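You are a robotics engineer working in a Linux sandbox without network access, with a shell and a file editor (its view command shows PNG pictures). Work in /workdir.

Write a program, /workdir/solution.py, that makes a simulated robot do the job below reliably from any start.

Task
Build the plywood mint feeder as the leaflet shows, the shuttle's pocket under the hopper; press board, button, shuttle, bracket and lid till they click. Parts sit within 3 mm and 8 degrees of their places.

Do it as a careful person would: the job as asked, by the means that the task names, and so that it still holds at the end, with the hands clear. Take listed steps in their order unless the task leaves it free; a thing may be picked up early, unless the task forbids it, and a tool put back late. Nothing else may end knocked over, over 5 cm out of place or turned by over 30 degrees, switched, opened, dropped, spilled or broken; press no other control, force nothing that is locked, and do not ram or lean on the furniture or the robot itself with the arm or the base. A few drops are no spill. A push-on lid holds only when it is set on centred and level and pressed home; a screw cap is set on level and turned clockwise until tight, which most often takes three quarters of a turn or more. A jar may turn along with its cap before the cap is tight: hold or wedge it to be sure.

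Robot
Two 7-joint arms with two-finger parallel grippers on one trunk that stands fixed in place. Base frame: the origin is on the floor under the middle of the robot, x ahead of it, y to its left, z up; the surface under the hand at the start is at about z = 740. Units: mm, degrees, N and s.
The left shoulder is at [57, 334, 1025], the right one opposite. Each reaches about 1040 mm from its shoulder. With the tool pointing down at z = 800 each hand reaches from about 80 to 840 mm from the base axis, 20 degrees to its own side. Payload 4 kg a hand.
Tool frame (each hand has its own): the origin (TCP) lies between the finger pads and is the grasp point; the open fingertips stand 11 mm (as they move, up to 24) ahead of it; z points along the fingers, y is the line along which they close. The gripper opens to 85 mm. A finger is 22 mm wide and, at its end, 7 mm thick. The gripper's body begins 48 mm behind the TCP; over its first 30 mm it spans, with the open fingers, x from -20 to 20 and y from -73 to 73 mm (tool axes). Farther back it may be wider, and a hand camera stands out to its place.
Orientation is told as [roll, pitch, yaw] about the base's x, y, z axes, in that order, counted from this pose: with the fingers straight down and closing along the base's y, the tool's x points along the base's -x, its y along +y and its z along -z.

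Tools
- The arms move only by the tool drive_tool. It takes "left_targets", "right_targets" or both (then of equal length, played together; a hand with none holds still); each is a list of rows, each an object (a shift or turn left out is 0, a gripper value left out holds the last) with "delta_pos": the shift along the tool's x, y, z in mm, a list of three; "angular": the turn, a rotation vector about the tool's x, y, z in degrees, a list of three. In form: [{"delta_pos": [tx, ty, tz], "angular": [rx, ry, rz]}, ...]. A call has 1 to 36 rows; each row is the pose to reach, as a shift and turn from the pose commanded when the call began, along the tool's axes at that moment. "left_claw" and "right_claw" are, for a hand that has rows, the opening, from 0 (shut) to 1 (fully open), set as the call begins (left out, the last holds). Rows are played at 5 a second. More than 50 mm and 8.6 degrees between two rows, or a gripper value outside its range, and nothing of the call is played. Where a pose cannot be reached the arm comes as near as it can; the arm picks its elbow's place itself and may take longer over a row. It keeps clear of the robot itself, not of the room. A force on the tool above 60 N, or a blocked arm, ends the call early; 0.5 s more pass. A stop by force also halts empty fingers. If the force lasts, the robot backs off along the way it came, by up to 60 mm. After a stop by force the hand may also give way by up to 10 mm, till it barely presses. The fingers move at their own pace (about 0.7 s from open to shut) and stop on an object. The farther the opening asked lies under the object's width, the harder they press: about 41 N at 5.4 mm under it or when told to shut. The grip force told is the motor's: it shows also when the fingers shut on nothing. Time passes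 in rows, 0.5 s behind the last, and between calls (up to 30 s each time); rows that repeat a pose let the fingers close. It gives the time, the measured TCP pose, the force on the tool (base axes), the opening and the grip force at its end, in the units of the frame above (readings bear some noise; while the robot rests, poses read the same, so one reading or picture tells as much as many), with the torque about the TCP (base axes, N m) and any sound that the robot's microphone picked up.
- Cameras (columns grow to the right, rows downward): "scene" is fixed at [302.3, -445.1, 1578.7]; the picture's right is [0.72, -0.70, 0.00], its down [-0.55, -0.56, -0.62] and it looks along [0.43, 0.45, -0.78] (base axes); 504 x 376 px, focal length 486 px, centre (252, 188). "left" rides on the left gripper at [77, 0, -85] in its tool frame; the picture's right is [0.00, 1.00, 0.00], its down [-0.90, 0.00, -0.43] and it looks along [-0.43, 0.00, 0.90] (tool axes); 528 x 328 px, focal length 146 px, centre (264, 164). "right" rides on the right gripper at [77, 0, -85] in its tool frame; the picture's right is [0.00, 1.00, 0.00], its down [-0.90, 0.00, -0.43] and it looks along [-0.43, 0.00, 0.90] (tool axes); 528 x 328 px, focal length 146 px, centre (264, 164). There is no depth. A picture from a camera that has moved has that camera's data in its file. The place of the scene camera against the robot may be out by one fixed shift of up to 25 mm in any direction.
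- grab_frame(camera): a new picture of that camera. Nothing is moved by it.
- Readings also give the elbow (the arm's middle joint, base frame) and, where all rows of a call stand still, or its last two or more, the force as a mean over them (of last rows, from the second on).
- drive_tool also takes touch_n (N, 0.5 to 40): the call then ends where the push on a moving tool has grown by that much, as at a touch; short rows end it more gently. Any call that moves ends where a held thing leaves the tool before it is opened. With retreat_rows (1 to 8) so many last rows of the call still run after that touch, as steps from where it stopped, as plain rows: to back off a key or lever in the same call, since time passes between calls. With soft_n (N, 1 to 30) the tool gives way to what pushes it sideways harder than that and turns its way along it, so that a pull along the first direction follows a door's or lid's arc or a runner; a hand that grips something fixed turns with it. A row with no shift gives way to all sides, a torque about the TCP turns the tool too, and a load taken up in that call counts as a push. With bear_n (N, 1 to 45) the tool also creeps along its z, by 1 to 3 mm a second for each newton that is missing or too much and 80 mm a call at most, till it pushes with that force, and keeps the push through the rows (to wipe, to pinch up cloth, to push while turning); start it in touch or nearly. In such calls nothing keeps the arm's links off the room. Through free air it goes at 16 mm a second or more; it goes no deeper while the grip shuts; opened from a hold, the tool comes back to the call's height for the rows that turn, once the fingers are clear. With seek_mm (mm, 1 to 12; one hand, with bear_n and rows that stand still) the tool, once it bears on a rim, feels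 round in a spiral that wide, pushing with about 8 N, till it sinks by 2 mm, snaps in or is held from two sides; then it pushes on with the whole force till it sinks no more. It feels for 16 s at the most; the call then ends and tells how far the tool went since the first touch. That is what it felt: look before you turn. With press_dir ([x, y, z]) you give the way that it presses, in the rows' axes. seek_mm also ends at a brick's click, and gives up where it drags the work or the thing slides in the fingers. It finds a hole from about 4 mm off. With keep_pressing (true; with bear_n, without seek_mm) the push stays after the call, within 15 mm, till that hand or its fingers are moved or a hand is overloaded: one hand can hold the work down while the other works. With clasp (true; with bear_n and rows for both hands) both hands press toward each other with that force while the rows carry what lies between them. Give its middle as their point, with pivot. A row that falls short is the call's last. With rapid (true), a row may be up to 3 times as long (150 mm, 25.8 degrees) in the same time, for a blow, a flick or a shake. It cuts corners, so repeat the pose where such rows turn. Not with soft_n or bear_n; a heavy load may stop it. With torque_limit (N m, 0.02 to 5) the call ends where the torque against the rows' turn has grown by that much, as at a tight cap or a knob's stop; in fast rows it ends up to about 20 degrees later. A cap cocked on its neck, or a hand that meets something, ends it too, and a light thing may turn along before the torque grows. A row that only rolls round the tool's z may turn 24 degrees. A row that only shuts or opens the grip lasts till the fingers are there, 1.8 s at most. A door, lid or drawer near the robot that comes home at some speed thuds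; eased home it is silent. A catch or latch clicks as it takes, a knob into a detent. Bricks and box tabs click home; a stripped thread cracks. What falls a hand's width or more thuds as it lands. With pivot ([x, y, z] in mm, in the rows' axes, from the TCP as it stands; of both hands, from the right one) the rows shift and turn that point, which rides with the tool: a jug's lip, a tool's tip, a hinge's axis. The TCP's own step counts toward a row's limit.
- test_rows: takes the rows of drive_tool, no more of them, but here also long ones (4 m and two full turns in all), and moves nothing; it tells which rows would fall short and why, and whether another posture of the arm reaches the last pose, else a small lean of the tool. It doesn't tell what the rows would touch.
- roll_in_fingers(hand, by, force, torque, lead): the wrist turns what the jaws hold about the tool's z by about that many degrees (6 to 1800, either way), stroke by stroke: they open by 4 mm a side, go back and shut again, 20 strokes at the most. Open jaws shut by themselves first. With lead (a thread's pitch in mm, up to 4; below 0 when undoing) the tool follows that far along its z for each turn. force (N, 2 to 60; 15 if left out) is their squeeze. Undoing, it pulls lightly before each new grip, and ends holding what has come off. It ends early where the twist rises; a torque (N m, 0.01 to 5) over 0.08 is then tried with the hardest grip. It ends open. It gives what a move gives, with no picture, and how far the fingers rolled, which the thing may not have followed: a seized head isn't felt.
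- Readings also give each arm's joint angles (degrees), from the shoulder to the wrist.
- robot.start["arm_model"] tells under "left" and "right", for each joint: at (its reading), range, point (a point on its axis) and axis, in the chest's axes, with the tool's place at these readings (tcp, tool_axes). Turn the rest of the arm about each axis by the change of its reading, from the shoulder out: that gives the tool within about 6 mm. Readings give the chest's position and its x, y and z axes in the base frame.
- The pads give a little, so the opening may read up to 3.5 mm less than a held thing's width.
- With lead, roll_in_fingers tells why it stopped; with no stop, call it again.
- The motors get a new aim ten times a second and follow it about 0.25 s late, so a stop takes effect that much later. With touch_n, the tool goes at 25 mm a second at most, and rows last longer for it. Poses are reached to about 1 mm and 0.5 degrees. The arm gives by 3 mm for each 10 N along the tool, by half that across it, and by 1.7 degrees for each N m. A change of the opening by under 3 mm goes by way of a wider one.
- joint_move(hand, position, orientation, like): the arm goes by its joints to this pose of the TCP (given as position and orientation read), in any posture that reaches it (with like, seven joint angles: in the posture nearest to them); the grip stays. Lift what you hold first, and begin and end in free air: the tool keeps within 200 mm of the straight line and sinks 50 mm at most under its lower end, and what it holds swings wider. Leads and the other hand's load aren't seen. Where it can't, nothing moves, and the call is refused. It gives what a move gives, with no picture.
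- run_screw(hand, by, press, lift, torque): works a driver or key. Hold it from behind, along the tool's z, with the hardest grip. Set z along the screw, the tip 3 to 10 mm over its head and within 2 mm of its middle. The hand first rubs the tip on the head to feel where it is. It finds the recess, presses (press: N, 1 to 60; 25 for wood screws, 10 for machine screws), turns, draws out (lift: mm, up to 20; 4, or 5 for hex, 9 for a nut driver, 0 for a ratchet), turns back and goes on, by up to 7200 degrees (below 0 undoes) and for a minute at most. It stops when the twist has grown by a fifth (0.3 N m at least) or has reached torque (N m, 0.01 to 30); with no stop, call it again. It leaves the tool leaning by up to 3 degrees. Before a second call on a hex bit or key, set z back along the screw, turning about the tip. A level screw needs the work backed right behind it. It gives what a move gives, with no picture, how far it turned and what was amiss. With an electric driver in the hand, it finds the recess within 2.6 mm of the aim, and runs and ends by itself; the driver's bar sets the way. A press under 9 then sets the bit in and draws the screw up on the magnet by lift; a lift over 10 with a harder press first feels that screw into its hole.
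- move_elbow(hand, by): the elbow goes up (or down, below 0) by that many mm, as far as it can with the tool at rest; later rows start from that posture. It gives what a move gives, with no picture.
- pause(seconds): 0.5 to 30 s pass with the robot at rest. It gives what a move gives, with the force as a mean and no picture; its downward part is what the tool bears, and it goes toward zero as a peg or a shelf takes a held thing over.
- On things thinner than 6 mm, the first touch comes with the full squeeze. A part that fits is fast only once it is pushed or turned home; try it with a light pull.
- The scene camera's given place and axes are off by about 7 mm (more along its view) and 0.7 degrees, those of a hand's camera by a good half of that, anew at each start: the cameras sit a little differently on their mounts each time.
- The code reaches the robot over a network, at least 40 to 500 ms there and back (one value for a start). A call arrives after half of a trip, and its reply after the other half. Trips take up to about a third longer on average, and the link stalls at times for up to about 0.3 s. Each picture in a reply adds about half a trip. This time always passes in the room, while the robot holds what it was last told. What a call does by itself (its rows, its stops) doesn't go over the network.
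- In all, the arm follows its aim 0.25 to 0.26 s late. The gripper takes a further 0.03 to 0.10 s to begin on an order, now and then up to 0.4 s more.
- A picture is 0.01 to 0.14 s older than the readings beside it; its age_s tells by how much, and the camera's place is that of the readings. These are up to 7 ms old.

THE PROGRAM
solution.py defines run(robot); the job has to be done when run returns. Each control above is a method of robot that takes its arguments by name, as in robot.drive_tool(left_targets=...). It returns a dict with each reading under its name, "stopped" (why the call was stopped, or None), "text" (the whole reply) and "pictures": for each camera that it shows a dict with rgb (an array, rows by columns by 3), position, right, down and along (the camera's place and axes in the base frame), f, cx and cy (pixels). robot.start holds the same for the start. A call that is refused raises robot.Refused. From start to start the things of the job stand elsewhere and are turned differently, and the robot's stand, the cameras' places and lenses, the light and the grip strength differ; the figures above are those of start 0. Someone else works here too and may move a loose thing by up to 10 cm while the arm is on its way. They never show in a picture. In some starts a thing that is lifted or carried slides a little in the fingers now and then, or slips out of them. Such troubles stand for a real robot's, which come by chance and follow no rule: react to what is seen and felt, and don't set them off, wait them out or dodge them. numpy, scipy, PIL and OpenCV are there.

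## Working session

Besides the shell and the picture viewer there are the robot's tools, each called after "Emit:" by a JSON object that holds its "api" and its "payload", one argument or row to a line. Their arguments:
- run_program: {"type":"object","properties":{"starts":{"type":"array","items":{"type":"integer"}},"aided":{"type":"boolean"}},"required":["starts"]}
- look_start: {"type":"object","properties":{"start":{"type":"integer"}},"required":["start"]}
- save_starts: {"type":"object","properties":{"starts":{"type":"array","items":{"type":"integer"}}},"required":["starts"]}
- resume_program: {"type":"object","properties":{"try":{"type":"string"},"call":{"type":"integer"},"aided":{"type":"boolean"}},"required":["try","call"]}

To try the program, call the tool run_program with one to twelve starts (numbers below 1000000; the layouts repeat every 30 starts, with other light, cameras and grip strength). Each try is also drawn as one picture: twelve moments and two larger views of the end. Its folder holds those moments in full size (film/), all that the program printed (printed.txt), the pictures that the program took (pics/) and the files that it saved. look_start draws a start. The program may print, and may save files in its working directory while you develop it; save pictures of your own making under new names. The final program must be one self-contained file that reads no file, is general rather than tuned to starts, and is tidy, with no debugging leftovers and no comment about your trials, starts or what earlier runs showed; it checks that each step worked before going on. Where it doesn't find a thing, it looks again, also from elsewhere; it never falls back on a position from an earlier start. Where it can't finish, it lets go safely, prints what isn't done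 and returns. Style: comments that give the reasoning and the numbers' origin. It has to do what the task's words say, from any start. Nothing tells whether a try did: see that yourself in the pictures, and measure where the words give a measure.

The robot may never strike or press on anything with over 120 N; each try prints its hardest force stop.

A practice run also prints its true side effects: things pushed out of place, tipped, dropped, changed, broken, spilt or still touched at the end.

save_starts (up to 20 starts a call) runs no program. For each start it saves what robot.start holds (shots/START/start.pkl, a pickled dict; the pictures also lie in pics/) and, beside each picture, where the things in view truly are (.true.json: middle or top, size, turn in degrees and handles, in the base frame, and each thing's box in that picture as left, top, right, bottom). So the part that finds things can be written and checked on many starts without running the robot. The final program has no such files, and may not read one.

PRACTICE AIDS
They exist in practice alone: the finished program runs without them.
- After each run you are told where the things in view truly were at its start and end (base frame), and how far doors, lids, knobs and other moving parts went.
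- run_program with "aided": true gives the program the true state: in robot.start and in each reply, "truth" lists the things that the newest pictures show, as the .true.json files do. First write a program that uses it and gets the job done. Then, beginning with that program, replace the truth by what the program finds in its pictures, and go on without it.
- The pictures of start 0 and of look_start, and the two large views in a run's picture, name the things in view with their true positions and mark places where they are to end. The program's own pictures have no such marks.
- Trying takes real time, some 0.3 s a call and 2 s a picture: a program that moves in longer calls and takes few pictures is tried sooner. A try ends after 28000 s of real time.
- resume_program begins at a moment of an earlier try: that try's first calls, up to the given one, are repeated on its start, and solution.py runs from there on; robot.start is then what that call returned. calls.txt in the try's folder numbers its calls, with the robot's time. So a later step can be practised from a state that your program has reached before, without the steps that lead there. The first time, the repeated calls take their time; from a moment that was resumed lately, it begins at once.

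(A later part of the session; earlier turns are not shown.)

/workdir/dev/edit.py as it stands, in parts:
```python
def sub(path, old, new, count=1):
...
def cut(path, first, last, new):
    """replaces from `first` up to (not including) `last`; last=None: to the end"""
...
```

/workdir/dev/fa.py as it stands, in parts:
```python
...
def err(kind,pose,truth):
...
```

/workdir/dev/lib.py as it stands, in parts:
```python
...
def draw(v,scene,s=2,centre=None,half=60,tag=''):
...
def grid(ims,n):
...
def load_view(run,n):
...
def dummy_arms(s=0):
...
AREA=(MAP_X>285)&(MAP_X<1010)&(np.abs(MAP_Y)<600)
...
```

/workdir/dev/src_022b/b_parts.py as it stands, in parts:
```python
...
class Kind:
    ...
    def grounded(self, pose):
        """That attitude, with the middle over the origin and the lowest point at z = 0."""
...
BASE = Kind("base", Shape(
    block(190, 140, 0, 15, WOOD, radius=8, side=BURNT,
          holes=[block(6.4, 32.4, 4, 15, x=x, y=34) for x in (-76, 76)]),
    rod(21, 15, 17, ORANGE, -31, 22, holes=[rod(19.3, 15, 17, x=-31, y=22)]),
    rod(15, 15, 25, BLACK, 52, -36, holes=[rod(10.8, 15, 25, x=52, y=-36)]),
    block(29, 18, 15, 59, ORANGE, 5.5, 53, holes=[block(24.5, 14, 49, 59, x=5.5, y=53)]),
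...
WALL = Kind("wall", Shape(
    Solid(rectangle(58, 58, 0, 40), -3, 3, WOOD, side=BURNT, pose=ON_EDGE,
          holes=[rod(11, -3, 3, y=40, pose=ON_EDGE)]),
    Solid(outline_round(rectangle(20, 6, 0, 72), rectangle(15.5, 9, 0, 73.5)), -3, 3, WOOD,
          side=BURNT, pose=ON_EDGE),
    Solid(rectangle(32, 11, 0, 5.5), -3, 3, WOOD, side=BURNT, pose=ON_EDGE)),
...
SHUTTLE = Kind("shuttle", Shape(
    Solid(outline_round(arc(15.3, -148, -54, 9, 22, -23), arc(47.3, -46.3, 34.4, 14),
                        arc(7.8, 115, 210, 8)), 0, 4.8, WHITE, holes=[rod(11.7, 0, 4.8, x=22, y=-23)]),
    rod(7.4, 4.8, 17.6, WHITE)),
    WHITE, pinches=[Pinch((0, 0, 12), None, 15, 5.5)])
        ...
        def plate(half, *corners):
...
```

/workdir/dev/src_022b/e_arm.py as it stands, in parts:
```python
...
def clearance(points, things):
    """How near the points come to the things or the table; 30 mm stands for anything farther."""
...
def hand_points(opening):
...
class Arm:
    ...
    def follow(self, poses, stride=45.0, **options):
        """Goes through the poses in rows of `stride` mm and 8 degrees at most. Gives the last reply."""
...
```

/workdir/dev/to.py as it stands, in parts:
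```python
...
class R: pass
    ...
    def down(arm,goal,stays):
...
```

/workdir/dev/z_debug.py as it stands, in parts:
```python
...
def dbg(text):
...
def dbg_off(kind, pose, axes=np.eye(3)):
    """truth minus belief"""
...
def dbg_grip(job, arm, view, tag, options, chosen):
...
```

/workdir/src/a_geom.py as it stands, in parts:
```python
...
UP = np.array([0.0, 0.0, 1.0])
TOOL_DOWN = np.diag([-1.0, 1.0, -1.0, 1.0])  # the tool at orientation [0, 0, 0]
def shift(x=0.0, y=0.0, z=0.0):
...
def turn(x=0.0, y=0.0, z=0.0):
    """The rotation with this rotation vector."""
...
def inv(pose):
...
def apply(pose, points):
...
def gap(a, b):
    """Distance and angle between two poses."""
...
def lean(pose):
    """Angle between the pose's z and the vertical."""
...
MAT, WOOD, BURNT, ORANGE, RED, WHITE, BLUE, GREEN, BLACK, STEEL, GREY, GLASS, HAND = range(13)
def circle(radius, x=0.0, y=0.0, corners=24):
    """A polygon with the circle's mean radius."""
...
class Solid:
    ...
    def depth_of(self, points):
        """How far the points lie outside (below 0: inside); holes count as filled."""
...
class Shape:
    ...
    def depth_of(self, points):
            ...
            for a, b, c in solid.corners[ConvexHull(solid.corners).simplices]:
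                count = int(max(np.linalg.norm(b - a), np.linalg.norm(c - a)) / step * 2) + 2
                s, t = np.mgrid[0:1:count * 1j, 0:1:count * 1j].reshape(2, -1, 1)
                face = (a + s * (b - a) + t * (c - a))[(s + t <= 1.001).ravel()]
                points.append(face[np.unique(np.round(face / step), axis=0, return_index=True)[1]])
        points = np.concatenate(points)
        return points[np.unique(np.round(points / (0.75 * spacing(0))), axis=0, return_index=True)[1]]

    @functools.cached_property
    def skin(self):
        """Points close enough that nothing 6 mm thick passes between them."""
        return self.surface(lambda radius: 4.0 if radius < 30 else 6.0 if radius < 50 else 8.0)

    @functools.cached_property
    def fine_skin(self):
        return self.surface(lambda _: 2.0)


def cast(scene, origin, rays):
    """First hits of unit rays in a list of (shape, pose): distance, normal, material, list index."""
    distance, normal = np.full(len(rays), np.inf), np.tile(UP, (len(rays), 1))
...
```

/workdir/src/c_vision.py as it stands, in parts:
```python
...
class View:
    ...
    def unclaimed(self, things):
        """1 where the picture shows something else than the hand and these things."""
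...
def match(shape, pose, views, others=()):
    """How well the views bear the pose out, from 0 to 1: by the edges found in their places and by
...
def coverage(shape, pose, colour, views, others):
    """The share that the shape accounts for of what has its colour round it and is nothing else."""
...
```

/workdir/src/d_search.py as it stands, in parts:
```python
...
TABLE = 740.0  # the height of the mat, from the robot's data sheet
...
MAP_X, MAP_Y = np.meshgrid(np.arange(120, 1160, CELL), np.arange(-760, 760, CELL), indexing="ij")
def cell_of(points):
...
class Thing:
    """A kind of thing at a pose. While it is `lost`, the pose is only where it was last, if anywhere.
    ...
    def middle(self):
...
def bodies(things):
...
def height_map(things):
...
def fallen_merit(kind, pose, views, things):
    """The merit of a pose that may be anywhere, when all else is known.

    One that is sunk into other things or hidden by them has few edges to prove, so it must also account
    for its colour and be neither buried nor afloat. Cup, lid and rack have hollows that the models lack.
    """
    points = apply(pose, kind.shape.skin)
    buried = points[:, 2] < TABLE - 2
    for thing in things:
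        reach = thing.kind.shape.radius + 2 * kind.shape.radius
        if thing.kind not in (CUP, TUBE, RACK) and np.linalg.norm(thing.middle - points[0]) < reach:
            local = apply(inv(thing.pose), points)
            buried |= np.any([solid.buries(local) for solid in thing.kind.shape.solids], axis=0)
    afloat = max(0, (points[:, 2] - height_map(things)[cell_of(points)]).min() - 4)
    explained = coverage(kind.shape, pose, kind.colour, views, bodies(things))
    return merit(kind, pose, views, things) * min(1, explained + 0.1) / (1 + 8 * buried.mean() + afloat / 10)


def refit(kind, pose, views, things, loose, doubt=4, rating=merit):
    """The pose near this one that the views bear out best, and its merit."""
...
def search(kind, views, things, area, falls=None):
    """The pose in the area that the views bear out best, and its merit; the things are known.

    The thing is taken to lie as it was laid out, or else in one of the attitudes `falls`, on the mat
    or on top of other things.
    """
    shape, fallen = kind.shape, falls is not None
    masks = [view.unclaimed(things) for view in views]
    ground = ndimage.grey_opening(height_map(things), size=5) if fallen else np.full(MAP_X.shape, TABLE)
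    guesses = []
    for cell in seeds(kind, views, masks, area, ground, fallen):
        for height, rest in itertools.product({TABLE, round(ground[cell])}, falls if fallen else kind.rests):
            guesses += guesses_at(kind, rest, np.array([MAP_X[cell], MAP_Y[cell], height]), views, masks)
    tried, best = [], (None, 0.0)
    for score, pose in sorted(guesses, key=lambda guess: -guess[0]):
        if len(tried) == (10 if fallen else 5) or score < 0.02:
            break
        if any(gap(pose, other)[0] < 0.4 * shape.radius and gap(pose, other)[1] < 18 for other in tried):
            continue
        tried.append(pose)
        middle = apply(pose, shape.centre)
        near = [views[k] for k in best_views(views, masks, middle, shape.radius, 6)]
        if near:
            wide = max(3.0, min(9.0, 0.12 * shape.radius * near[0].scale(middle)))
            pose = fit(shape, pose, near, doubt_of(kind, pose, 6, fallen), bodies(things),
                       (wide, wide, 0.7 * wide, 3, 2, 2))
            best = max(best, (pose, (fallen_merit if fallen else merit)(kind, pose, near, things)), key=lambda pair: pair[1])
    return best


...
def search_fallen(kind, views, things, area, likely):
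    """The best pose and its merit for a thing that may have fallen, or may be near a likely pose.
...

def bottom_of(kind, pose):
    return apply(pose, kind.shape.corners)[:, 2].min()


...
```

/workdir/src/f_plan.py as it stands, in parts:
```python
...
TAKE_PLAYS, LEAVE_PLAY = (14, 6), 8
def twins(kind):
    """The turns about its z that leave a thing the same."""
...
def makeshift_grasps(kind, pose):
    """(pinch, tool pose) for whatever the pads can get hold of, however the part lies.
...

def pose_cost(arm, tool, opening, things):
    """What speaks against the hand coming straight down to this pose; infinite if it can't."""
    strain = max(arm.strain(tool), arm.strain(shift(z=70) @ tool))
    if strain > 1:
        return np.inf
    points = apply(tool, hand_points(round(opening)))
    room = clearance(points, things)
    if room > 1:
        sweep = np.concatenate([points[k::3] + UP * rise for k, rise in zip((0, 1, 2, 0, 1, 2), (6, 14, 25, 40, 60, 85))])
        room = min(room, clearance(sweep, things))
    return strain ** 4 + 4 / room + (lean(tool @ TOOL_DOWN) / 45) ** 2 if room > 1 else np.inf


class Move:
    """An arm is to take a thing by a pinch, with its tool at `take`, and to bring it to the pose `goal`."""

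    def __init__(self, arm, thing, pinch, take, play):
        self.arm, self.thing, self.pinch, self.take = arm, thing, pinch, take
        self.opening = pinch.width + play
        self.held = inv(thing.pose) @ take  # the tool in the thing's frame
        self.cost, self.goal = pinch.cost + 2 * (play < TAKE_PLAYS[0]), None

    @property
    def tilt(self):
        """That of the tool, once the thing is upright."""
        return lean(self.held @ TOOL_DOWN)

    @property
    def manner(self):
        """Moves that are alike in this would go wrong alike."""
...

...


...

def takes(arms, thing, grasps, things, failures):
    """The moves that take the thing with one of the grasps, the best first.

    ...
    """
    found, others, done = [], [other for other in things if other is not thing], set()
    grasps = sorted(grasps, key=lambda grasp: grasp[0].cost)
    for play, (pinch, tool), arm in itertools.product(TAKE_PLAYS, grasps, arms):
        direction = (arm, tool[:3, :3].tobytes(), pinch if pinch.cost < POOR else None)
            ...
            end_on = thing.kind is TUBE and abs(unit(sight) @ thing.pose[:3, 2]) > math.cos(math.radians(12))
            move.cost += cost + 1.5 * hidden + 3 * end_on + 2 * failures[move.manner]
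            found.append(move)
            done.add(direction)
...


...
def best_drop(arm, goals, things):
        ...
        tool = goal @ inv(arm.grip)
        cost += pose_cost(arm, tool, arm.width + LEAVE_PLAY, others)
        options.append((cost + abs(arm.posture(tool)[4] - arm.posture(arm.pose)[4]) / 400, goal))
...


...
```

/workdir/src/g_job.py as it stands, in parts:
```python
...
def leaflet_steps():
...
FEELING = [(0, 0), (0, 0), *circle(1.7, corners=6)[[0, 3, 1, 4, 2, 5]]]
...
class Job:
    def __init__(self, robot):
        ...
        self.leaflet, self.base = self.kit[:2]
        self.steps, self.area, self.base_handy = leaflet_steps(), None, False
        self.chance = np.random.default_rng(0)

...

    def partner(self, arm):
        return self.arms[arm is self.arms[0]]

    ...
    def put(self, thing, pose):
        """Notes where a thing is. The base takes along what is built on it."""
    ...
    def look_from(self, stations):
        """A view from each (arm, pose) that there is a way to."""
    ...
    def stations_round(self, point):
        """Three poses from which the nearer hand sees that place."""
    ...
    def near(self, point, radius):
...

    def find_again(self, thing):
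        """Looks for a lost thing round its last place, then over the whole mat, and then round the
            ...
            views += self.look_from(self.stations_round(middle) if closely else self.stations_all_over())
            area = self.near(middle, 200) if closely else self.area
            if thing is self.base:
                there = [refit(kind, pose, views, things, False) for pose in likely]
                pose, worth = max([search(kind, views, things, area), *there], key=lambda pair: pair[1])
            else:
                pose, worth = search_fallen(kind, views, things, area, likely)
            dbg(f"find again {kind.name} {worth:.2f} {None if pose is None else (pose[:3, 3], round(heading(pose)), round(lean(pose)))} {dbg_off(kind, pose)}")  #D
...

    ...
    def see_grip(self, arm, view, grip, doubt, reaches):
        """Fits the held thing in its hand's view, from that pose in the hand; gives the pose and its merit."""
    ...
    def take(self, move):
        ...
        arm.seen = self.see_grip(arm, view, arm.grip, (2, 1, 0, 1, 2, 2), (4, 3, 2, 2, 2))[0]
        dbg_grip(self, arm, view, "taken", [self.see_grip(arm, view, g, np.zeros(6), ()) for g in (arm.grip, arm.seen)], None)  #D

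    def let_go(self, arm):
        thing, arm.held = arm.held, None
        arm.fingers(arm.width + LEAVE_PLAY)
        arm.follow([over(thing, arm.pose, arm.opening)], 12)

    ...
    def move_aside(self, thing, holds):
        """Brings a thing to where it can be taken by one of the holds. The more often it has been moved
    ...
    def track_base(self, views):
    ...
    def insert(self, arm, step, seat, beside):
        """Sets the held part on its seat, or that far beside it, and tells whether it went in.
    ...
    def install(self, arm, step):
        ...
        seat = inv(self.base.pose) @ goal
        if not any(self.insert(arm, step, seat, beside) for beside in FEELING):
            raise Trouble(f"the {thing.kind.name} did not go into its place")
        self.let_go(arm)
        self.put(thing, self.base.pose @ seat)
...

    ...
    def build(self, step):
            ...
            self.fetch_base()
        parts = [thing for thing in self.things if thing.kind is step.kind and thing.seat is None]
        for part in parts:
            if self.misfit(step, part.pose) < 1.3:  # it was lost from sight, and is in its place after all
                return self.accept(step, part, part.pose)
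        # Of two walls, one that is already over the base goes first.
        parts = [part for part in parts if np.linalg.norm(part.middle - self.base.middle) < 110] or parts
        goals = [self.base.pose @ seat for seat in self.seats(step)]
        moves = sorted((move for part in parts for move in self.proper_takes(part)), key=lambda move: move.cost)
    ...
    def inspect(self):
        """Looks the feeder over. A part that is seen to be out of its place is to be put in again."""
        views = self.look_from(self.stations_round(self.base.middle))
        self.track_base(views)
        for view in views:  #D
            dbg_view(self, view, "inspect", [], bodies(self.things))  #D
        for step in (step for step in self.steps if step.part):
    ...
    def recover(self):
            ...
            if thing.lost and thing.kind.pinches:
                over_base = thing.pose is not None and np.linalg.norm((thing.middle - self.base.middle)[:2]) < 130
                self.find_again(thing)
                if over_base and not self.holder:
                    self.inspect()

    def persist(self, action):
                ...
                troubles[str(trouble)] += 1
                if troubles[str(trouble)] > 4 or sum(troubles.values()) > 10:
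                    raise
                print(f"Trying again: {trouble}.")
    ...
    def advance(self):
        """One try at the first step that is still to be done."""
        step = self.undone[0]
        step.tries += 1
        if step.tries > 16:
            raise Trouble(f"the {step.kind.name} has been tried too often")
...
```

View /tmp/a.png

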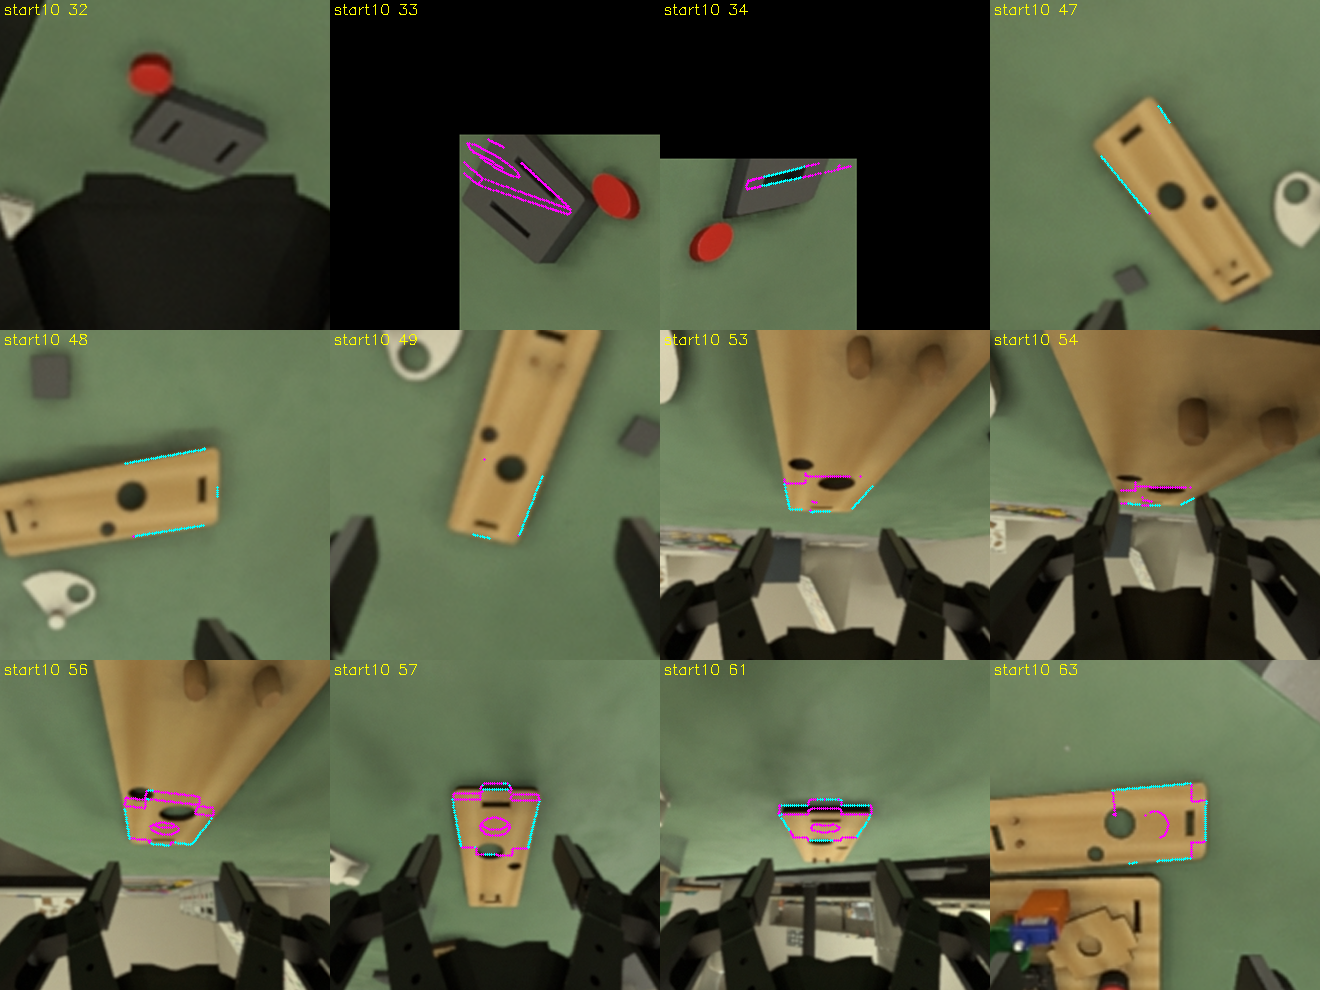

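```bash
cd /workdir; n=$(grep -n "can't bring" runs/024_start19/log.txt | head -1 | cut -d: -f1); sed -n "$((n-22)),$((n+14))p" runs/024_start19/log.txt | grep -v "settled" | cut -c1-200
```

```text
(v109)[1099/472] take deck right tilt 0/6 pinch 0.0 w 58 cost 0.7 off [-0.6  0.6 -0.7]
[1100/474]   grip taken deck o 58.2 f 21.2 0.70 | 0.83 [-0.4  0.3 -0. ] [0.8 0.4 0.1] <T [0.5 0.  0.2] y-0 t6/6>
(v110)[1108/476] PRACTICE DROP deck at 32/34 [  0.4  32.5 113.6]
[1109/477] TROUBLE the part left the fingers
[1128/486] find again deck 0.88 (array([448.5, -16.5, 821.1]), 120, 6) <T [-0.1 -0.1 -0. ] y0 t6/6>
(v111)(v112)(v113)[1172/496]   base 0.82 shift [ 0.9 -0.7] turn -0.12 <T [-1.1  0.1 -0.5] y-0 t0/0>
(v114)(v115)(v116)[1172/496]   inspect board 0.62 misfit 0.32 showing 538 <T [-0.5 -0.6  0.9] y-0 t0/1>
[1172/496]   inspect button 0.66 misfit 1.16 showing 361 <T [-0.5  1.1 -1.3] y0 t0/9>
[1172/496]   inspect cup 0.26 misfit 1.18 showing 54 <T [-1.8 -2.4 -1.8] y0 t0/9>
[1172/496]   inspect servo 0.27 misfit 0.71 showing 43 <T [-0.8 -0.2 -1.1] y2 t0/3>
[1172/496]   inspect wall 0.55 misfit 1.71 showing 101 <T [-2.3 -0.1  5.3] y-2 t15/8>
[1172/496] OUT OF PLACE wall 0.55 1.71 <T [-2.3 -0.1  5.3] y-2 t15/8>
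[1172/496]   inspect wall 0.66 misfit 0.18 showing 89 <T [-0.9 -0.2  0.1] y0 t0/1>
[1219/502] confirm wall [0.61, 0.57] moved [5.9 6.2] False <T [ 2.6 -3.9  5. ] y-1 t15/14>
(v117)[1225/504] take wall right tilt 28/25 pinch 4.3 w 60 cost 5.7 off [0.6 0.3 1. ]
[1226/506]   grip taken wall o 58.0 f 20.8 0.17 | 0.49 [-2.1  0.4 -0. ] [-3.4  4.8  6.7] <T [ 1.6  0.3 -5. ] y-2 t7/14>
(v118)[1232/509]   grip hover wall o 58.0 f 20.6 0.44 | 0.48 [-0.   0.  -0.5] [-0. -0.  0.] | 0.57 [ 2.2  0.  -2.8] [-0.  -3.9  0. ] <T [ 1.4  1.  -4.8] y-3 t45/46>
(v119)[1237/511] set down wall lean 46 off [ 0.5  0.4 -6.3] force [0.  0.7 4.5]
[1256/521] find again wall 0.95 (array([ 688.2, -153.3,  742.7]), -152, 90) <T [0.3 0.  0.1] y-56 t90/90>
(v120)(v121)(v122)[1275/524] confirm wall [0.94, 0.82] moved [0.5 0.8] False <T [-0.   0.  -0.5] y-10 t90/89>
(v123)[1278/526] take wall right tilt 60/29 pinch 1.5 w 58 cost 2.7 off [-0.9  0.2  0.7]
[1280/528]   grip taken wall o 57.9 f 21.2 0.66 | 0.92 [0.9 0.3 0. ] [ 0.1 -0.2 -0.4] <T [-0.   0.5  0.7] y35 t90/89>
(v124)[1280/528] TROUBLE the right hand can't bring the wall to its place
[1286/531]   grip hover wall o 57.9 f 21.1 0.88 | 0.89 [-0.  -0.   0.2] [-0. -0.  0.] | 0.90 [-0.3 -0.   0.6] [-0.   0.3  0. ] <T [0.1 0.5 0.5] y-1 t91/90>
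(v125)[1290/533] set down wall lean 90 off [0.4 0.3 0.8] force [-1.6 -0.1  3.7]
[1293/536] confirm wall [0.94, 0.82] moved [0.9 1.2] False <T [ 0.1  0.  -0.2] y-14 t90/89>
(v126)[1296/539] confirm wall [0.94, 0.82] moved [0.1 0.2] False <T [ 0.1  0.1 -0.2] y-6 t90/89>
(v127)[1298/541] take wall right tilt 60/29 pinch 1.5 w 58 cost 2.7 off [ 0.   0.9 -0.2]
[1300/543]   grip taken wall o 58.1 f 21.0 0.70 | 0.92 [0.8 0.2 0. ] [ 0.3 -0.3 -0.4] <T [0.7 0.7 0.6] y23 t90/89>
(v128)[1300/543] TROUBLE the right hand can't bring the wall to its place
[1306/546]   grip hover wall o 58.1 f 20.9 0.89 | 0.89 [-0.  -0.   0.1] [-0. -0.  0.] | 0.89 [-0.2  0.   0.3] [-0.   0.5  0. ] <T [ 0.2 -0.1  0.5] y85 t91/90>
(v129)[1310/548] set down wall lean 90 off [-0.   0.7  0.6] force [-1.1  0.2  4.2]
[1313/551] confirm wall [0.93, 0.81] moved [0.9 0.9] False <T [-0.5  0.2 -0.2] y-18 t90/89>
(v130)[1316/554] confirm wall [0.94, 0.82] moved [0.3 0.5] False <T [-0.5  0.4 -0.3] y-51 t90/89>
(v131)[1319/556] take wall right tilt 60/29 pinch 1.5 w 58 cost 2.7 off [ 0.7 -0.2  0.1]
[1321/558]   grip taken wall o 57.9 f 20.9 0.61 | 0.90 [1.1 0.3 0. ] [ 0.4 -1.   0.2] <T [0.1 0.2 0.8] y52 t90/89>
(v132)[1321/558] TROUBLE the right hand can't bring the wall to its place
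```

```bash
cd /workdir; cp -r src dev/src_024; cat dev/edit.py; cat > /tmp/e.py <<'EOF'
exec(open('/workdir/dev/edit.py').read())
sub(B,'''    @functools.cached_property
    def weight(self):
        """Where its weight is, roughly."""
        steps = [np.linspace(a, b, 25) for a, b in zip(self.shape.low, self.shape.high)]
        cells = np.stack(np.meshgrid(*steps), -1).reshape(-1, 3)
        return cells[self.shape.depth_of(cells) < 0].mean(0)
''','''    @functools.cached_property
    def filling(self):
        """Points spread evenly through it."""
        steps = [np.linspace(a, b, 25) for a, b in zip(self.shape.low, self.shape.high)]
        cells = np.stack(np.meshgrid(*steps), -1).reshape(-1, 3)
        return cells[self.shape.depth_of(cells) < 0]

    @functools.cached_property
    def weight(self):
        """Where its weight is, roughly."""
        return self.filling.mean(0)
''')
sub(D,'''    points = apply(pose, kind.shape.skin)
    buried = points[:, 2] < TABLE - 2
''','''    points = apply(pose, np.r_[kind.shape.skin, kind.filling[::11]])
    buried = points[:, 2] < TABLE - 2
''')
sub(D,'''def bottom_of(kind, pose):''','''def flat_on(base, kind, things):
    """The poses, 12 mm and 15 degrees apart, at which a thing has room to lie on the base's plate."""
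    flat = kind.grounded(kind.rests[0])
    poses = (base.pose @ shift(x, y, BASE.shape.solids[0].corners[:, 2].max()) @ turn(z=yaw) @ flat
             for x, y, yaw in itertools.product(range(-72, 73, 12), range(-48, 49, 12), range(0, 360, 15)))
    return [pose for pose in poses if clearance(apply(pose, kind.shape.skin[::4]), things) > -3]


def bottom_of(kind, pose):''')
# planning
sub(F,'''def pose_cost(arm, tool, opening, things):
    """What speaks against the hand coming straight down to this pose; infinite if it can't."""
    strain = max(arm.strain(tool), arm.strain(shift(z=70) @ tool))
    if strain > 1:
        return np.inf
    points = apply(tool, hand_points(round(opening)))
    room = clearance(points, things)
    if room > 1:
        sweep = np.concatenate([points[k::3] + UP * rise for k, rise in zip((0, 1, 2, 0, 1, 2), (6, 14, 25, 40, 60, 85))])
        room = min(room, clearance(sweep, things))
    return strain ** 4 + 4 / room + (lean(tool @ TOOL_DOWN) / 45) ** 2 if room > 1 else np.inf
''','''def pose_cost(arm, tool, opening, things, planning=True):
    """What speaks against the hand coming straight down to this pose; infinite if it can't.

    A plan keeps 1 mm of room and 3 % of the arm's reach in hand, since the grip never comes out exact.
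    """
    most, least = (1, 1) if planning else (1.03, 0)
    strain = max(arm.strain(tool), arm.strain(shift(z=70) @ tool))
    if strain > most:
        return np.inf
    points = apply(tool, hand_points(round(opening)))
    room = clearance(points, things)
    if room > least:
        sweep = [points[k % 3::3] + UP * rise for k, rise in enumerate((6, 14, 25, 40, 60, 85))]
        room = min(room, clearance(np.concatenate(sweep), things))
    return strain ** 4 + 4 / room + (lean(tool @ TOOL_DOWN) / 45) ** 2 if room > least else np.inf
''')
sub(F,'''cost += pose_cost(arm, tool, arm.width + LEAVE_PLAY, others)''','''cost += pose_cost(arm, tool, arm.width + LEAVE_PLAY, others, planning=False)''')
sub(F,'''    """An arm is to take a thing by a pinch, with its tool at `take`, and to bring it to the pose `goal`."""
''','''    """An arm is to take a thing by a pinch, with its tool at `take`, and to bring it to the pose `goal`.
    It first draws the thing out by `way_out`, if that lies under another."""
''')
sub(F,'''        self.cost, self.goal = pinch.cost + 2 * (play < TAKE_PLAYS[0]), None
''','''        self.cost, self.way_out, self.goal = pinch.cost + 2 * (play < TAKE_PLAYS[0]), None, None
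''')
sub(F,'''def takes(arms, thing, grasps, things, failures):''','''def ways_out(thing, others):
    """Level shifts, the shortest first, that bring a thing out from under others, such as the deck's
    edge; none if it can go straight up. The sides of a seat, 13 mm at most, don't count."""
    heights, points = height_map(others), apply(thing.pose, thing.kind.shape.skin) + 2 * UP

    def covered(way):
        return (heights[cell_of(points + way)] > points[:, 2] + 13).any()

    if thing.kind is BASE or not covered(0):
        return []
    room = min(clearance(points, others), 0) - 1
    ways = [np.r_[way, 0] for length in (8, 16, 28, 45, 70) for way in circle(length, corners=12)]
    return [way for way in ways if not covered(way)
            and all(clearance(points + way * share, others) > room for share in (0.25, 0.5, 0.75, 1))]


def takes(arms, thing, grasps, things, failures):''')
sub(F,'''    grasps = sorted(grasps, key=lambda grasp: grasp[0].cost)
''','''    grasps, ways = sorted(grasps, key=lambda grasp: grasp[0].cost), ways_out(thing, others)[:12]
''')
sub(F,'''            move.cost += cost + 1.5 * hidden + 3 * end_on + 2 * failures[move.manner]
''','''            move.way_out = next((way for way in ways if pose_cost(arm, shift(*way) @ tool, pinch.width, others) < np.inf), None)
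            caught = bool(ways) and move.way_out is None
            move.cost += cost + 1.5 * hidden + 3 * end_on + 4 * caught + 2 * failures[move.manner]
''')
# job
sub(G,'''        self.steps, self.area, self.base_handy = leaflet_steps(), None, False
''','''        self.steps, self.area, self.troubles = leaflet_steps(), None, 0
        self.base_handy = self.shaken = False  # the feeder is shaken if something may have struck it
''')
sub(G,'''        dbg_grip(self, arm, view, "taken", [self.see_grip(arm, view, g, np.zeros(6), ()) for g in (arm.grip, arm.seen)], None)  #D
''','''        dbg_grip(self, arm, view, "taken", [self.see_grip(arm, view, g, np.zeros(6), ()) for g in (arm.grip, arm.seen)], None)  #D
        self.shaken |= thing.strayed and self.at_feeder(thing)
        if move.way_out is not None:
            dbg(f"  way out {move.way_out}")  #D
            arm.follow([shift(z=2) @ arm.pose, shift(*move.way_out[:2], 2) @ arm.pose], 5, touch_n=10)
''')
sub(G,'''    def partner(self, arm):''','''    def at_feeder(self, thing):
        """The base's corners are 118 mm from its middle."""
        return thing.pose is not None and np.linalg.norm((thing.middle - self.base.middle)[:2]) < 130

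    def partner(self, arm):''')
sub(G,'''            area = self.near(middle, 200) if closely else self.area
''','''            area = self.near(middle, 200) if closely else self.area
            if not closely:
                self.check_places(views)
                if kind is WALL:  # wood on wood shows by its edges alone
                    likely += flat_on(self.base, kind, things)
''')
sub(G,'''    def find_again(self, thing):''','''    def check_places(self, views):
        """Follows loose things that have been moved, which might else be taken for one that is lost."""
        for thing in self.things:
            if thing.kind.pinches and thing.seat is None and not any(arm.held is thing for arm in self.arms):
                kind, others = thing.kind, self.others(thing)
                pose, worth = search(kind, views, others, self.near(thing.middle, 130))
                if worth > max(0.4, refit(kind, thing.pose, views, others, False, 2)[1] + 0.25):
                    dbg(f"  moved {kind.name} {worth:.2f} {gap(pose, thing.pose)} {dbg_off(kind, pose)}")  #D
                    self.put(thing, pose)

    def find_again(self, thing):''')
sub(G,'''        if not any(self.insert(arm, step, seat, beside) for beside in FEELING):
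''','''        if not any(self.insert(arm, step, seat, beside) for beside in FEELING):
            self.shaken = True
''')
sub(G,'''        # Of two walls, one that is already over the base goes first.
        parts = [part for part in parts if np.linalg.norm(part.middle - self.base.middle) < 110] or parts
''','''        # What has come to lie on the feeder goes first, from the top down.
        strays = [thing for thing in self.things if self.on_feeder(thing)]
        parts = [max(strays, key=lambda thing: thing.middle[2])] if strays else parts
        if parts[0].kind is not step.kind:
            return self.move_aside(parts[0], [])
''')
sub(G,'''    def partner(self, arm):''','''    def on_feeder(self, thing):
        """Whether a loose part has its middle over the base."""
        local = apply(inv(self.base.pose), thing.middle)
        return thing.seat is None and thing is not self.base and (np.abs(local[:2]) < BASE.shape.high[:2]).all()

    def partner(self, arm):''')
sub(G,'''        views = self.look_from(self.stations_round(self.base.middle))
        self.track_base(views)
''','''        views = self.look_from(self.stations_round(self.base.middle))
        self.track_base(views)
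        self.shaken = False
''')
sub(G,'''                over_base = thing.pose is not None and np.linalg.norm((thing.middle - self.base.middle)[:2]) < 130
                self.find_again(thing)
                if over_base and not self.holder:
                    self.inspect()
''','''                self.shaken |= self.at_feeder(thing)
                self.find_again(thing)
''')
sub(G,'''                if troubles[str(trouble)] > 4 or sum(troubles.values()) > 10:
''','''                self.troubles += 1
                if troubles[str(trouble)] > 4 or self.troubles > 30:
''')
sub(G,'''        """One try at the first step that is still to be done."""
''','''        """One try at the first step that is still to be done."""
        if self.shaken and not self.holder:
            self.inspect()
''')
EOF
python3 /tmp/e.py; cat dev/fa.py; cat dev/lib.py | head -50
```

```text
def sub(path, old, new, count=1):
    s = open(path).read()
    assert s.count(old) >= 1, (path, old)
    assert count != 1 or s.count(old) == 1, (path, old, s.count(old))
    open(path, 'w').write(s.replace(old, new))
def cut(path, first, last, new):
    """replaces from `first` up to (not including) `last`; last=None: to the end"""
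    s = open(path).read(); i = s.index(first); j = len(s) if last is None else s.index(last, i + 1)
    open(path, 'w').write(s[:i] + new + s[j:])
A, B, C, D, E, F, G = ['/workdir/src/%s.py' % n for n in ('a_geom', 'b_parts', 'c_vision', 'd_search', 'e_arm', 'f_plan', 'g_job')]
exec(open('/workdir/dev/lib.py').read())
import re
# fa.py k n [filter...]: re-runs the stored "find again" cases, every n-th from k
def cases():
    out=[]
    for f in sorted(glob.glob('/workdir/runs/0[2-9]*/log.txt')):
        text=open(f).read(); run=f.split('/')[-2]
        for m in re.finditer(r'find again (\w+) (\S+) .*\n\(v(\d+)\)',text):
            if m[1]!='base': out.append((run,m[1],int(m[3]),float(m[2])))
    return out
def err(kind,pose,truth):
    ts=[t for t in truth if NAMES.get(t['name']) is kind]
    if pose is None or not ts: return 99,0,0
    c=apply(pose,kind.shape.centre); t=min(ts,key=lambda t:np.linalg.norm(t['centre']-c))
    return np.linalg.norm(t['centre']-c),t['tilt'],lean(pose)
if sys.argv[0].endswith('fa.py'):
  cs=[c for c in cases() if not sys.argv[3:] or any(re.search(a,f"{c[0]}:{c[1]}:{c[2]}") for a in sys.argv[3:])]
  for run,name,n,old in cs[int(sys.argv[1])::int(sys.argv[2])]:
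    kind=KINDS[name]; vs=[load_view(run,k) for k in (n,n+1,n+2) if glob.glob(f'/workdir/runs/{run}/v{k:03d}_again.pkl')]
    if not vs[0].poses: continue
    things=vs[0].things; mid=np.mean([v.tool[:3,3] for v in vs],0); area=AREA&(np.hypot(MAP_X-mid[0],MAP_Y-mid[1])<230)
    t0=time.time(); base=[t for t in things if t.kind is BASE][0]; pose,w=search_fallen(kind,vs,things,area,[base.pose@s.seat for s in leaflet_steps() if s.kind is kind])
    e0,e1=err(kind,vs[0].poses[0],vs[0].truth),err(kind,pose,vs[0].truth)
    flag=lambda e: 'BAD' if e[0]>3.5 or abs(e[1]-e[2])>15 and not (kind is LID and abs(e[1]+e[2]-180)<15) else 'ok'
    print(f"{run}:{name}:{n} t{e1[1]} old {old:.2f} e{e0[0]:.0f} l{e0[2]:.0f} {flag(e0)} | new {w:.2f} e{e1[0]:.0f} l{e1[2]:.0f} {flag(e1)} {time.time()-t0:.0f}s",flush=True)
import pickle,json,time,os,sys,glob
def _src(parts):
    s=''.join(open(f'/workdir/src/{p}.py').read() for p in parts)
    return s
exec(_src(sorted(os.path.basename(f)[:-3] for f in glob.glob('/workdir/src/?_*.py'))))
np.set_printoptions(precision=2,suppress=True,linewidth=200)
def load(run):
    lens={'left':Lens(),'right':Lens()}; out=[]
    for l in pickle.load(open(f'/workdir/runs/{run}/log.pkl','rb')):
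        if l['cam']=='scene' or l['tag'].startswith('hand'): continue
        T=np.eye(4); T[:3,3],T[:3,:3]=l['pose']
        v=View(l['pic'],lens[l['cam']],T,l['open']); v.tag=l['tag']; v.side=l['cam']; v.truth=l['truth']; v.raw=l['pic']['rgb']; out.append(v)
    return out
def draw(v,scene,s=2,centre=None,half=60,tag=''):
    im=cv2.resize(np.clip(v.rgb[:,:,::-1],0,255).astype('u1'),None,fx=s,fy=s,interpolation=cv2.INTER_CUBIC).copy()
    for i,(sh,T) in enumerate(scene):
        P,a,off,cl=v.edges(sh,T,scene[:i]+scene[i+1:],2)
        for p,o,c in zip(v.project(P),off,cl): cv2.circle(im,tuple(((p+.5)*s).astype(int)),0,(255,255,0) if c*np.exp(-o*o)>.4 else (255,0,255),-1)
    if centre is not None:
        c=(np.clip(v.project(np.array(centre)),0,v.size)*s).astype(int); b=int(half*s); im=cv2.copyMakeBorder(im,b,b,b,b,0)[c[1]:c[1]+2*b,c[0]:c[0]+2*b]
    im=np.ascontiguousarray(im); cv2.putText(im,tag or getattr(v,'tag',''),(3,12),0,0.45,(0,255,255),1)
    return im
def grid(ims,n):
    ims=list(ims)
    while len(ims)%n: ims.append(ims[0]*0)
    return np.vstack([np.hstack(ims[i:i+n]) for i in range(0,len(ims),n)])
NAMES={'feeder base':BASE,'micro servo':SERVO,'catch cup':CUP,'feeder wall':WALL,'feeder deck':DECK,'hopper tube':TUBE,'feeder controller board':BOARD,'feed button':BUTTON,'mint shuttle':SHUTTLE,'hopper bracket':BRACKET,'hopper lid':LID,'feeder leaflet':LEAFLET}
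def truth_pose(t,sign=-1):
    k=NAMES[t['name']]
    return shift(*t['centre'])@turn(z=t['yaw'])@turn(y=sign*t['tilt'])@shift(*-k.shape.centre)
KINDS={k.name:k for k in(LEAFLET,BASE,DECK,WALL,RACK,BOARD,STAND,CUP,TUBE,SHUTTLE,BRACKET,BUTTON,LID,SERVO,PAD)}
def load_view(run,n):
    d=pickle.load(open(glob.glob(f'/workdir/runs/{run}/v{n:03d}_*.pkl')[0],'rb'))
    v=View.__new__(View); v.lens=Lens(); v.lens.error=d['error']; v.tool=d['tool']; v.stated=d['stated']; v.blinds=[s.corners for s in hand_shape(int(np.clip(d['opening'],0,85))).solids]
    v.focal,v.middle=d['focal'],d['middle']; v.rgb=np.float32(d['rgb']); v.size=np.array(v.rgb.shape[1::-1]); v.claims={}
    v.things=[]
    for name,pose,seat in d['things']:
        t=Thing(KINDS[name]); t.pose,t.seat,t.lost=pose,seat,False; v.things.append(t)
    v.truth=d['truth']; v.poses=d['poses']; v.tag=f'{run}:{n}'; v.d=d
    return v
def dummy_arms(s=0):
    class R: pass
    r=R(); r.start=pickle.load(open(f'/workdir/shots/{s}/start.pkl','rb')); return [Arm(r,s,collections.Counter()) for s in ('left','right')]
AREA=(MAP_X>285)&(MAP_X<1010)&(np.abs(MAP_Y)<600)
def last_view(run): return int(sorted(glob.glob(f'/workdir/runs/{run}/v*.pkl'))[-1].split('/v')[-1][:3])
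def top_map(things,path='/tmp/a.png',extra=()):
    h=height_map(things); im=cv2.applyColorMap(np.uint8(np.clip((h-TABLE)*2+(h>TABLE+.5)*60,0,255)),cv2.COLORMAP_TURBO)[::-1,::-1]
    im=cv2.resize(im,None,fx=2,fy=2,interpolation=0)
    for t in things: cv2.putText(im,t.kind.name[:7],(int((760-t.middle[1])/2),int((1160-t.middle[0])/2)),0,.35,(255,255,255),1)
    return im
```

```bash
cd /workdir; python3 - <<'EOF'
exec(open('/workdir/dev/edit.py').read())
sub(G,'''        return thing.seat is None and thing is not self.base and (np.abs(local[:2]) < BASE.shape.high[:2]).all()
''','''        return thing in self.loose_parts and (np.abs(local[:2]) < BASE.shape.high[:2]).all()
''')
sub(G,'''    @property
    def holder(self):''','''    @property
    def loose_parts(self):
        return [thing for thing in self.things if thing.kind.pinches and thing.seat is None
                and thing is not self.base and not any(arm.held is thing for arm in self.arms)]

    @property
    def holder(self):''')
cut(G,'''        for thing in self.things:
            if thing.kind.pinches and thing.seat is None and not any''','''    def find_again''','''        for thing in [self.base] * (not self.base.lost) + self.loose_parts:
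            kind, others = thing.kind, self.others(thing)
            pose, worth = search(kind, views, others, self.near(thing.middle, 130))
            if worth > max(0.4, refit(kind, thing.pose, views, others, False, 2)[1] + 0.25):
                dbg(f"  moved {kind.name} {worth:.2f} {gap(pose, thing.pose)} {dbg_off(kind, pose)}")  #D
                self.put(thing, pose)

''')
sub(G,'''        """Whether a loose part has its middle over the base."""
        local = apply(inv(self.base.pose), thing.middle)
        return thing in self.loose_parts and (np.abs(local[:2]) < BASE.shape.high[:2]).all()
''','''        return (np.abs(apply(inv(self.base.pose), thing.middle)[:2]) < BASE.shape.high[:2]).all()
''')
sub(G,'''strays = [thing for thing in self.things if self.on_feeder(thing)]''','''strays = [thing for thing in self.loose_parts if self.on_feeder(thing)]''')
sub(G,'''        parts = [thing for thing in self.things if thing.kind is step.kind and thing.seat is None]
''','''        parts = [thing for thing in self.loose_parts if thing.kind is step.kind]
''')
EOF
cat > /tmp/t.py <<'EOF'
exec(open('/workdir/dev/lib.py').read())
exec(open('/workdir/dev/fa.py').read().split("if sys.argv[0]")[0].split("import re",1)[1])
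v=load_view('024_start11',84); sh=[t for t in v.things if t.kind is SHUTTLE][0]
t0=time.time(); w=ways_out(sh,[t for t in v.things if t is not sh]); print(len(w),np.round(w[:4]),time.time()-t0)
arms=dummy_arms(); t0=time.time(); ms=takes(arms,sh,makeshift_grasps(SHUTTLE,sh.pose),v.things,collections.Counter()); print(len(ms),[(round(m.cost,1),m.way_out) for m in ms[:5]],time.time()-t0)
for run in ('024_start11','024_start10','024_start4','024_start6'):
    v=load_view(run,1); print([t.kind.name for t in v.things if t.kind.pinches and ways_out(t,[o for o in v.things if o is not t])])
for ns in ((32,33,34),(41,42,43)):
    vs=[load_view('024_start10',n) for n in ns]; things=vs[0].things; base=[t for t in things if t.kind is BASE][0]
    t0=time.time(); P=flat_on(base,WALL,things); print(len(P),time.time()-t0)
    area=AREA&(np.hypot(MAP_X-base.middle[0],MAP_Y-base.middle[1])<230)
    pose,w=search_fallen(WALL,vs,things,area,P); print(round(w,2),err(WALL,pose,vs[0].truth),time.time()-t0)
vs=[load_view('024_start10',n) for n in (47,48,49)]; print(fallen_merit(WALL,vs[0].poses[0],vs,vs[0].things))
EOF
OMP_NUM_THREADS=1 python3 /tmp/t.py
```

```text
18 [[ -8. -14.   0.]
 [ -0. -16.   0.]
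 [  8. -14.   0.]
 [-25. -14.   0.]] 0.3947415351867676
15 [(np.float64(5.2), array([ -8.18, -14.17,   0.  ])), (np.float64(5.6), array([ -8.18, -14.17,   0.  ])), (np.float64(6.1), array([ -8.18, -14.17,   0.  ])), (np.float64(6.1), array([ -8.18, -14.17,   0.  ])), (np.float64(6.2), array([ -8.18, -14.17,   0.  ]))] 38.48711609840393
[]
[]
[]
[]
779 1.9299771785736084
0.15 (np.float64(78.7274915398972), 0, 88.05335084749234) 71.24968433380127
779 2.2741525173187256
0.32 (np.float64(66.33404289516068), 0, 89.96641474992931) 77.07257962226868
0.343518462918238
```

```bash
cd /workdir; cat > /tmp/t.py <<'EOF'
exec(open('/workdir/dev/lib.py').read())
vs=[load_view('024_start10',n) for n in (32,33,34)]; things=vs[0].things; base=[t for t in things if t.kind is BASE][0]
ts=[t for t in vs[0].truth if t['name']=='feeder wall']; print([(t['centre'],t['tilt'],t['yaw']) for t in ts])
c=np.array([t for t in ts if t['tilt']>45][0]['centre']); print(apply(inv(base.pose),c))
best=[]
for yaw in range(0,360,10):
    p=shift(*c)@turn(z=yaw)@turn(y=90)@shift(*-WALL.shape.centre)
    p,w=refit(WALL,p,vs,things,True); best.append((round(w,2),yaw,round(fallen_merit(WALL,p,vs,things),2),np.linalg.norm(apply(p,WALL.shape.centre)-c).round(1),p))
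best.sort(key=lambda b:-b[0]); print([b[:4] for b in best[:5]])
p=best[0][4]; print(match(WALL.shape,p,vs,bodies(things)),coverage(WALL.shape,p,WOOD,vs,bodies(things)),clearance(apply(p,WALL.shape.skin),things))
cv2.imwrite('/tmp/a.png',grid([cv2.resize(draw(v,[(WALL.shape,p)],4,c,45),(400,400)) for v in vs],3))
EOF
OMP_NUM_THREADS=1 python3 /tmp/t.py
```

```text
[([509.0, -63.0, 783.0], 0, -60.0), ([477.0, 45.0, 760.0], 87, -38.0)]
[33.32  7.02 20.  ]
[(np.float64(0.84), 330, np.float64(0.6), np.float64(1.7)), (np.float64(0.83), 320, np.float64(0.63), np.float64(1.6)), (np.float64(0.77), 310, np.float64(0.74), np.float64(0.6)), (np.float64(0.72), 40, np.float64(0.68), np.float64(1.4)), (np.float64(0.71), 150, np.float64(0.68), np.float64(0.8))]
(np.float64(0.8427575919812391), np.float64(0.986974434804481)) 0.85742503 -4.234153065399369
```

View /tmp/a.png

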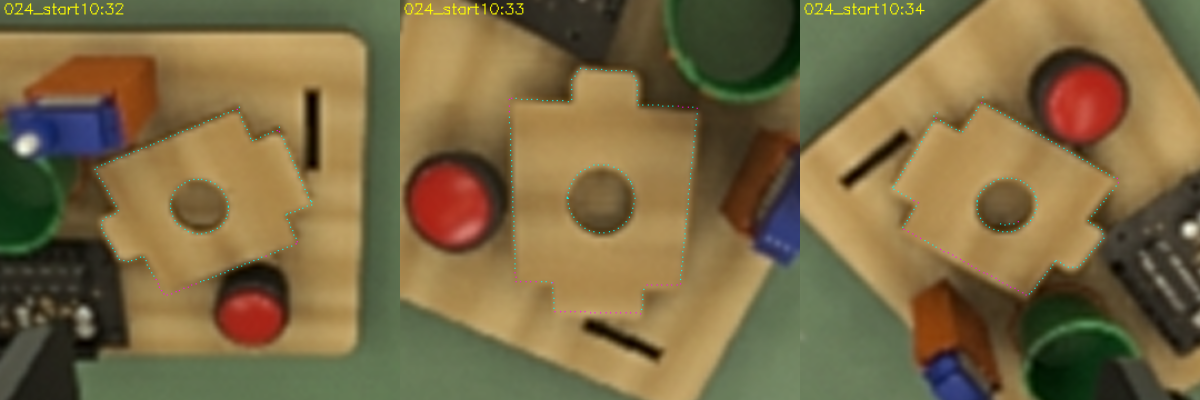

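```bash
cd /workdir; cat >> /tmp/t.py <<'EOF'
P=flat_on(base,WALL,things)
d=sorted(((np.linalg.norm(apply(q,WALL.shape.centre)-c),min(gap(q@tw,p)[1] for tw in twins(WALL)),i) for i,q in enumerate(P)),key=lambda a:a[0]+a[1]/2)[:8]
for dist,ang,i in d:
    q,w=refit(WALL,P[i],vs,things,True); print(round(dist,1),round(ang),round(w,2),round(fallen_merit(WALL,q,vs,things),2))
print(base.pose[:3,3],apply(inv(base.pose),apply(P[0],WALL.shape.centre)))
EOF
OMP_NUM_THREADS=1 python3 /tmp/t.py | tail -9
```

```text
6.0 10 0.77 0.75
6.0 10 0.71 0.56
10.8 10 0.17 0.06
10.8 10 0.32 0.13
11.8 10 0.28 0.27
11.8 10 0.82 0.53
6.0 23 0.4 0.24
6.0 24 0.47 0.13
[499.84  19.75 740.  ] [-72. -48.  18.]
```

```bash
cd /workdir; python3 - <<'EOF'
exec(open('/workdir/dev/edit.py').read())
sub(D,'''    masks = [view.unclaimed(things) for view in views]

    def near(pose):''','''    masks = [view.unclaimed(things) + np.float32(0.1) * view.clear for view in views]

    def near(pose):''')
EOF
cat > /tmp/t.py <<'EOF'
exec(open('/workdir/dev/lib.py').read())
exec(open('/workdir/dev/fa.py').read().split("if sys.argv[0]")[0].split("import re",1)[1])
for ns in ((32,33,34),):
    vs=[load_view('024_start10',n) for n in ns]; things=vs[0].things; base=[t for t in things if t.kind is BASE][0]
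    t0=time.time(); P=flat_on(base,WALL,things)
    area=AREA&(np.hypot(MAP_X-base.middle[0],MAP_Y-base.middle[1])<230)
    pose,w=search_fallen(WALL,vs,things,area,P); print(round(w,2),err(WALL,pose,vs[0].truth),time.time()-t0)
    wall=Thing(WALL,pose); things=things+[wall]; arms=dummy_arms()
    for g in (proper_grasps,makeshift_grasps):
        t0=time.time(); ms=takes(arms,wall,g(WALL,pose),things,collections.Counter()); print(len(ms),[(round(m.cost,1),round(m.pinch.width),round(lean(m.take@TOOL_DOWN)),m.way_out) for m in ms[:5]],time.time()-t0)
EOF
OMP_NUM_THREADS=1 python3 /tmp/t.py
```

```text
0.78 (np.float64(0.9665446966694344), 87, 86.02495273545573) 178.0440216064453
0 [] 0.5571115016937256
6 [(np.float64(7.2), 46, 0, None), (np.float64(7.2), 46, 0, None), (np.float64(7.3), 46, 0, None), (np.float64(10.1), 59, 0, None), (np.float64(10.2), 59, 0, None)] 27.25465726852417
```

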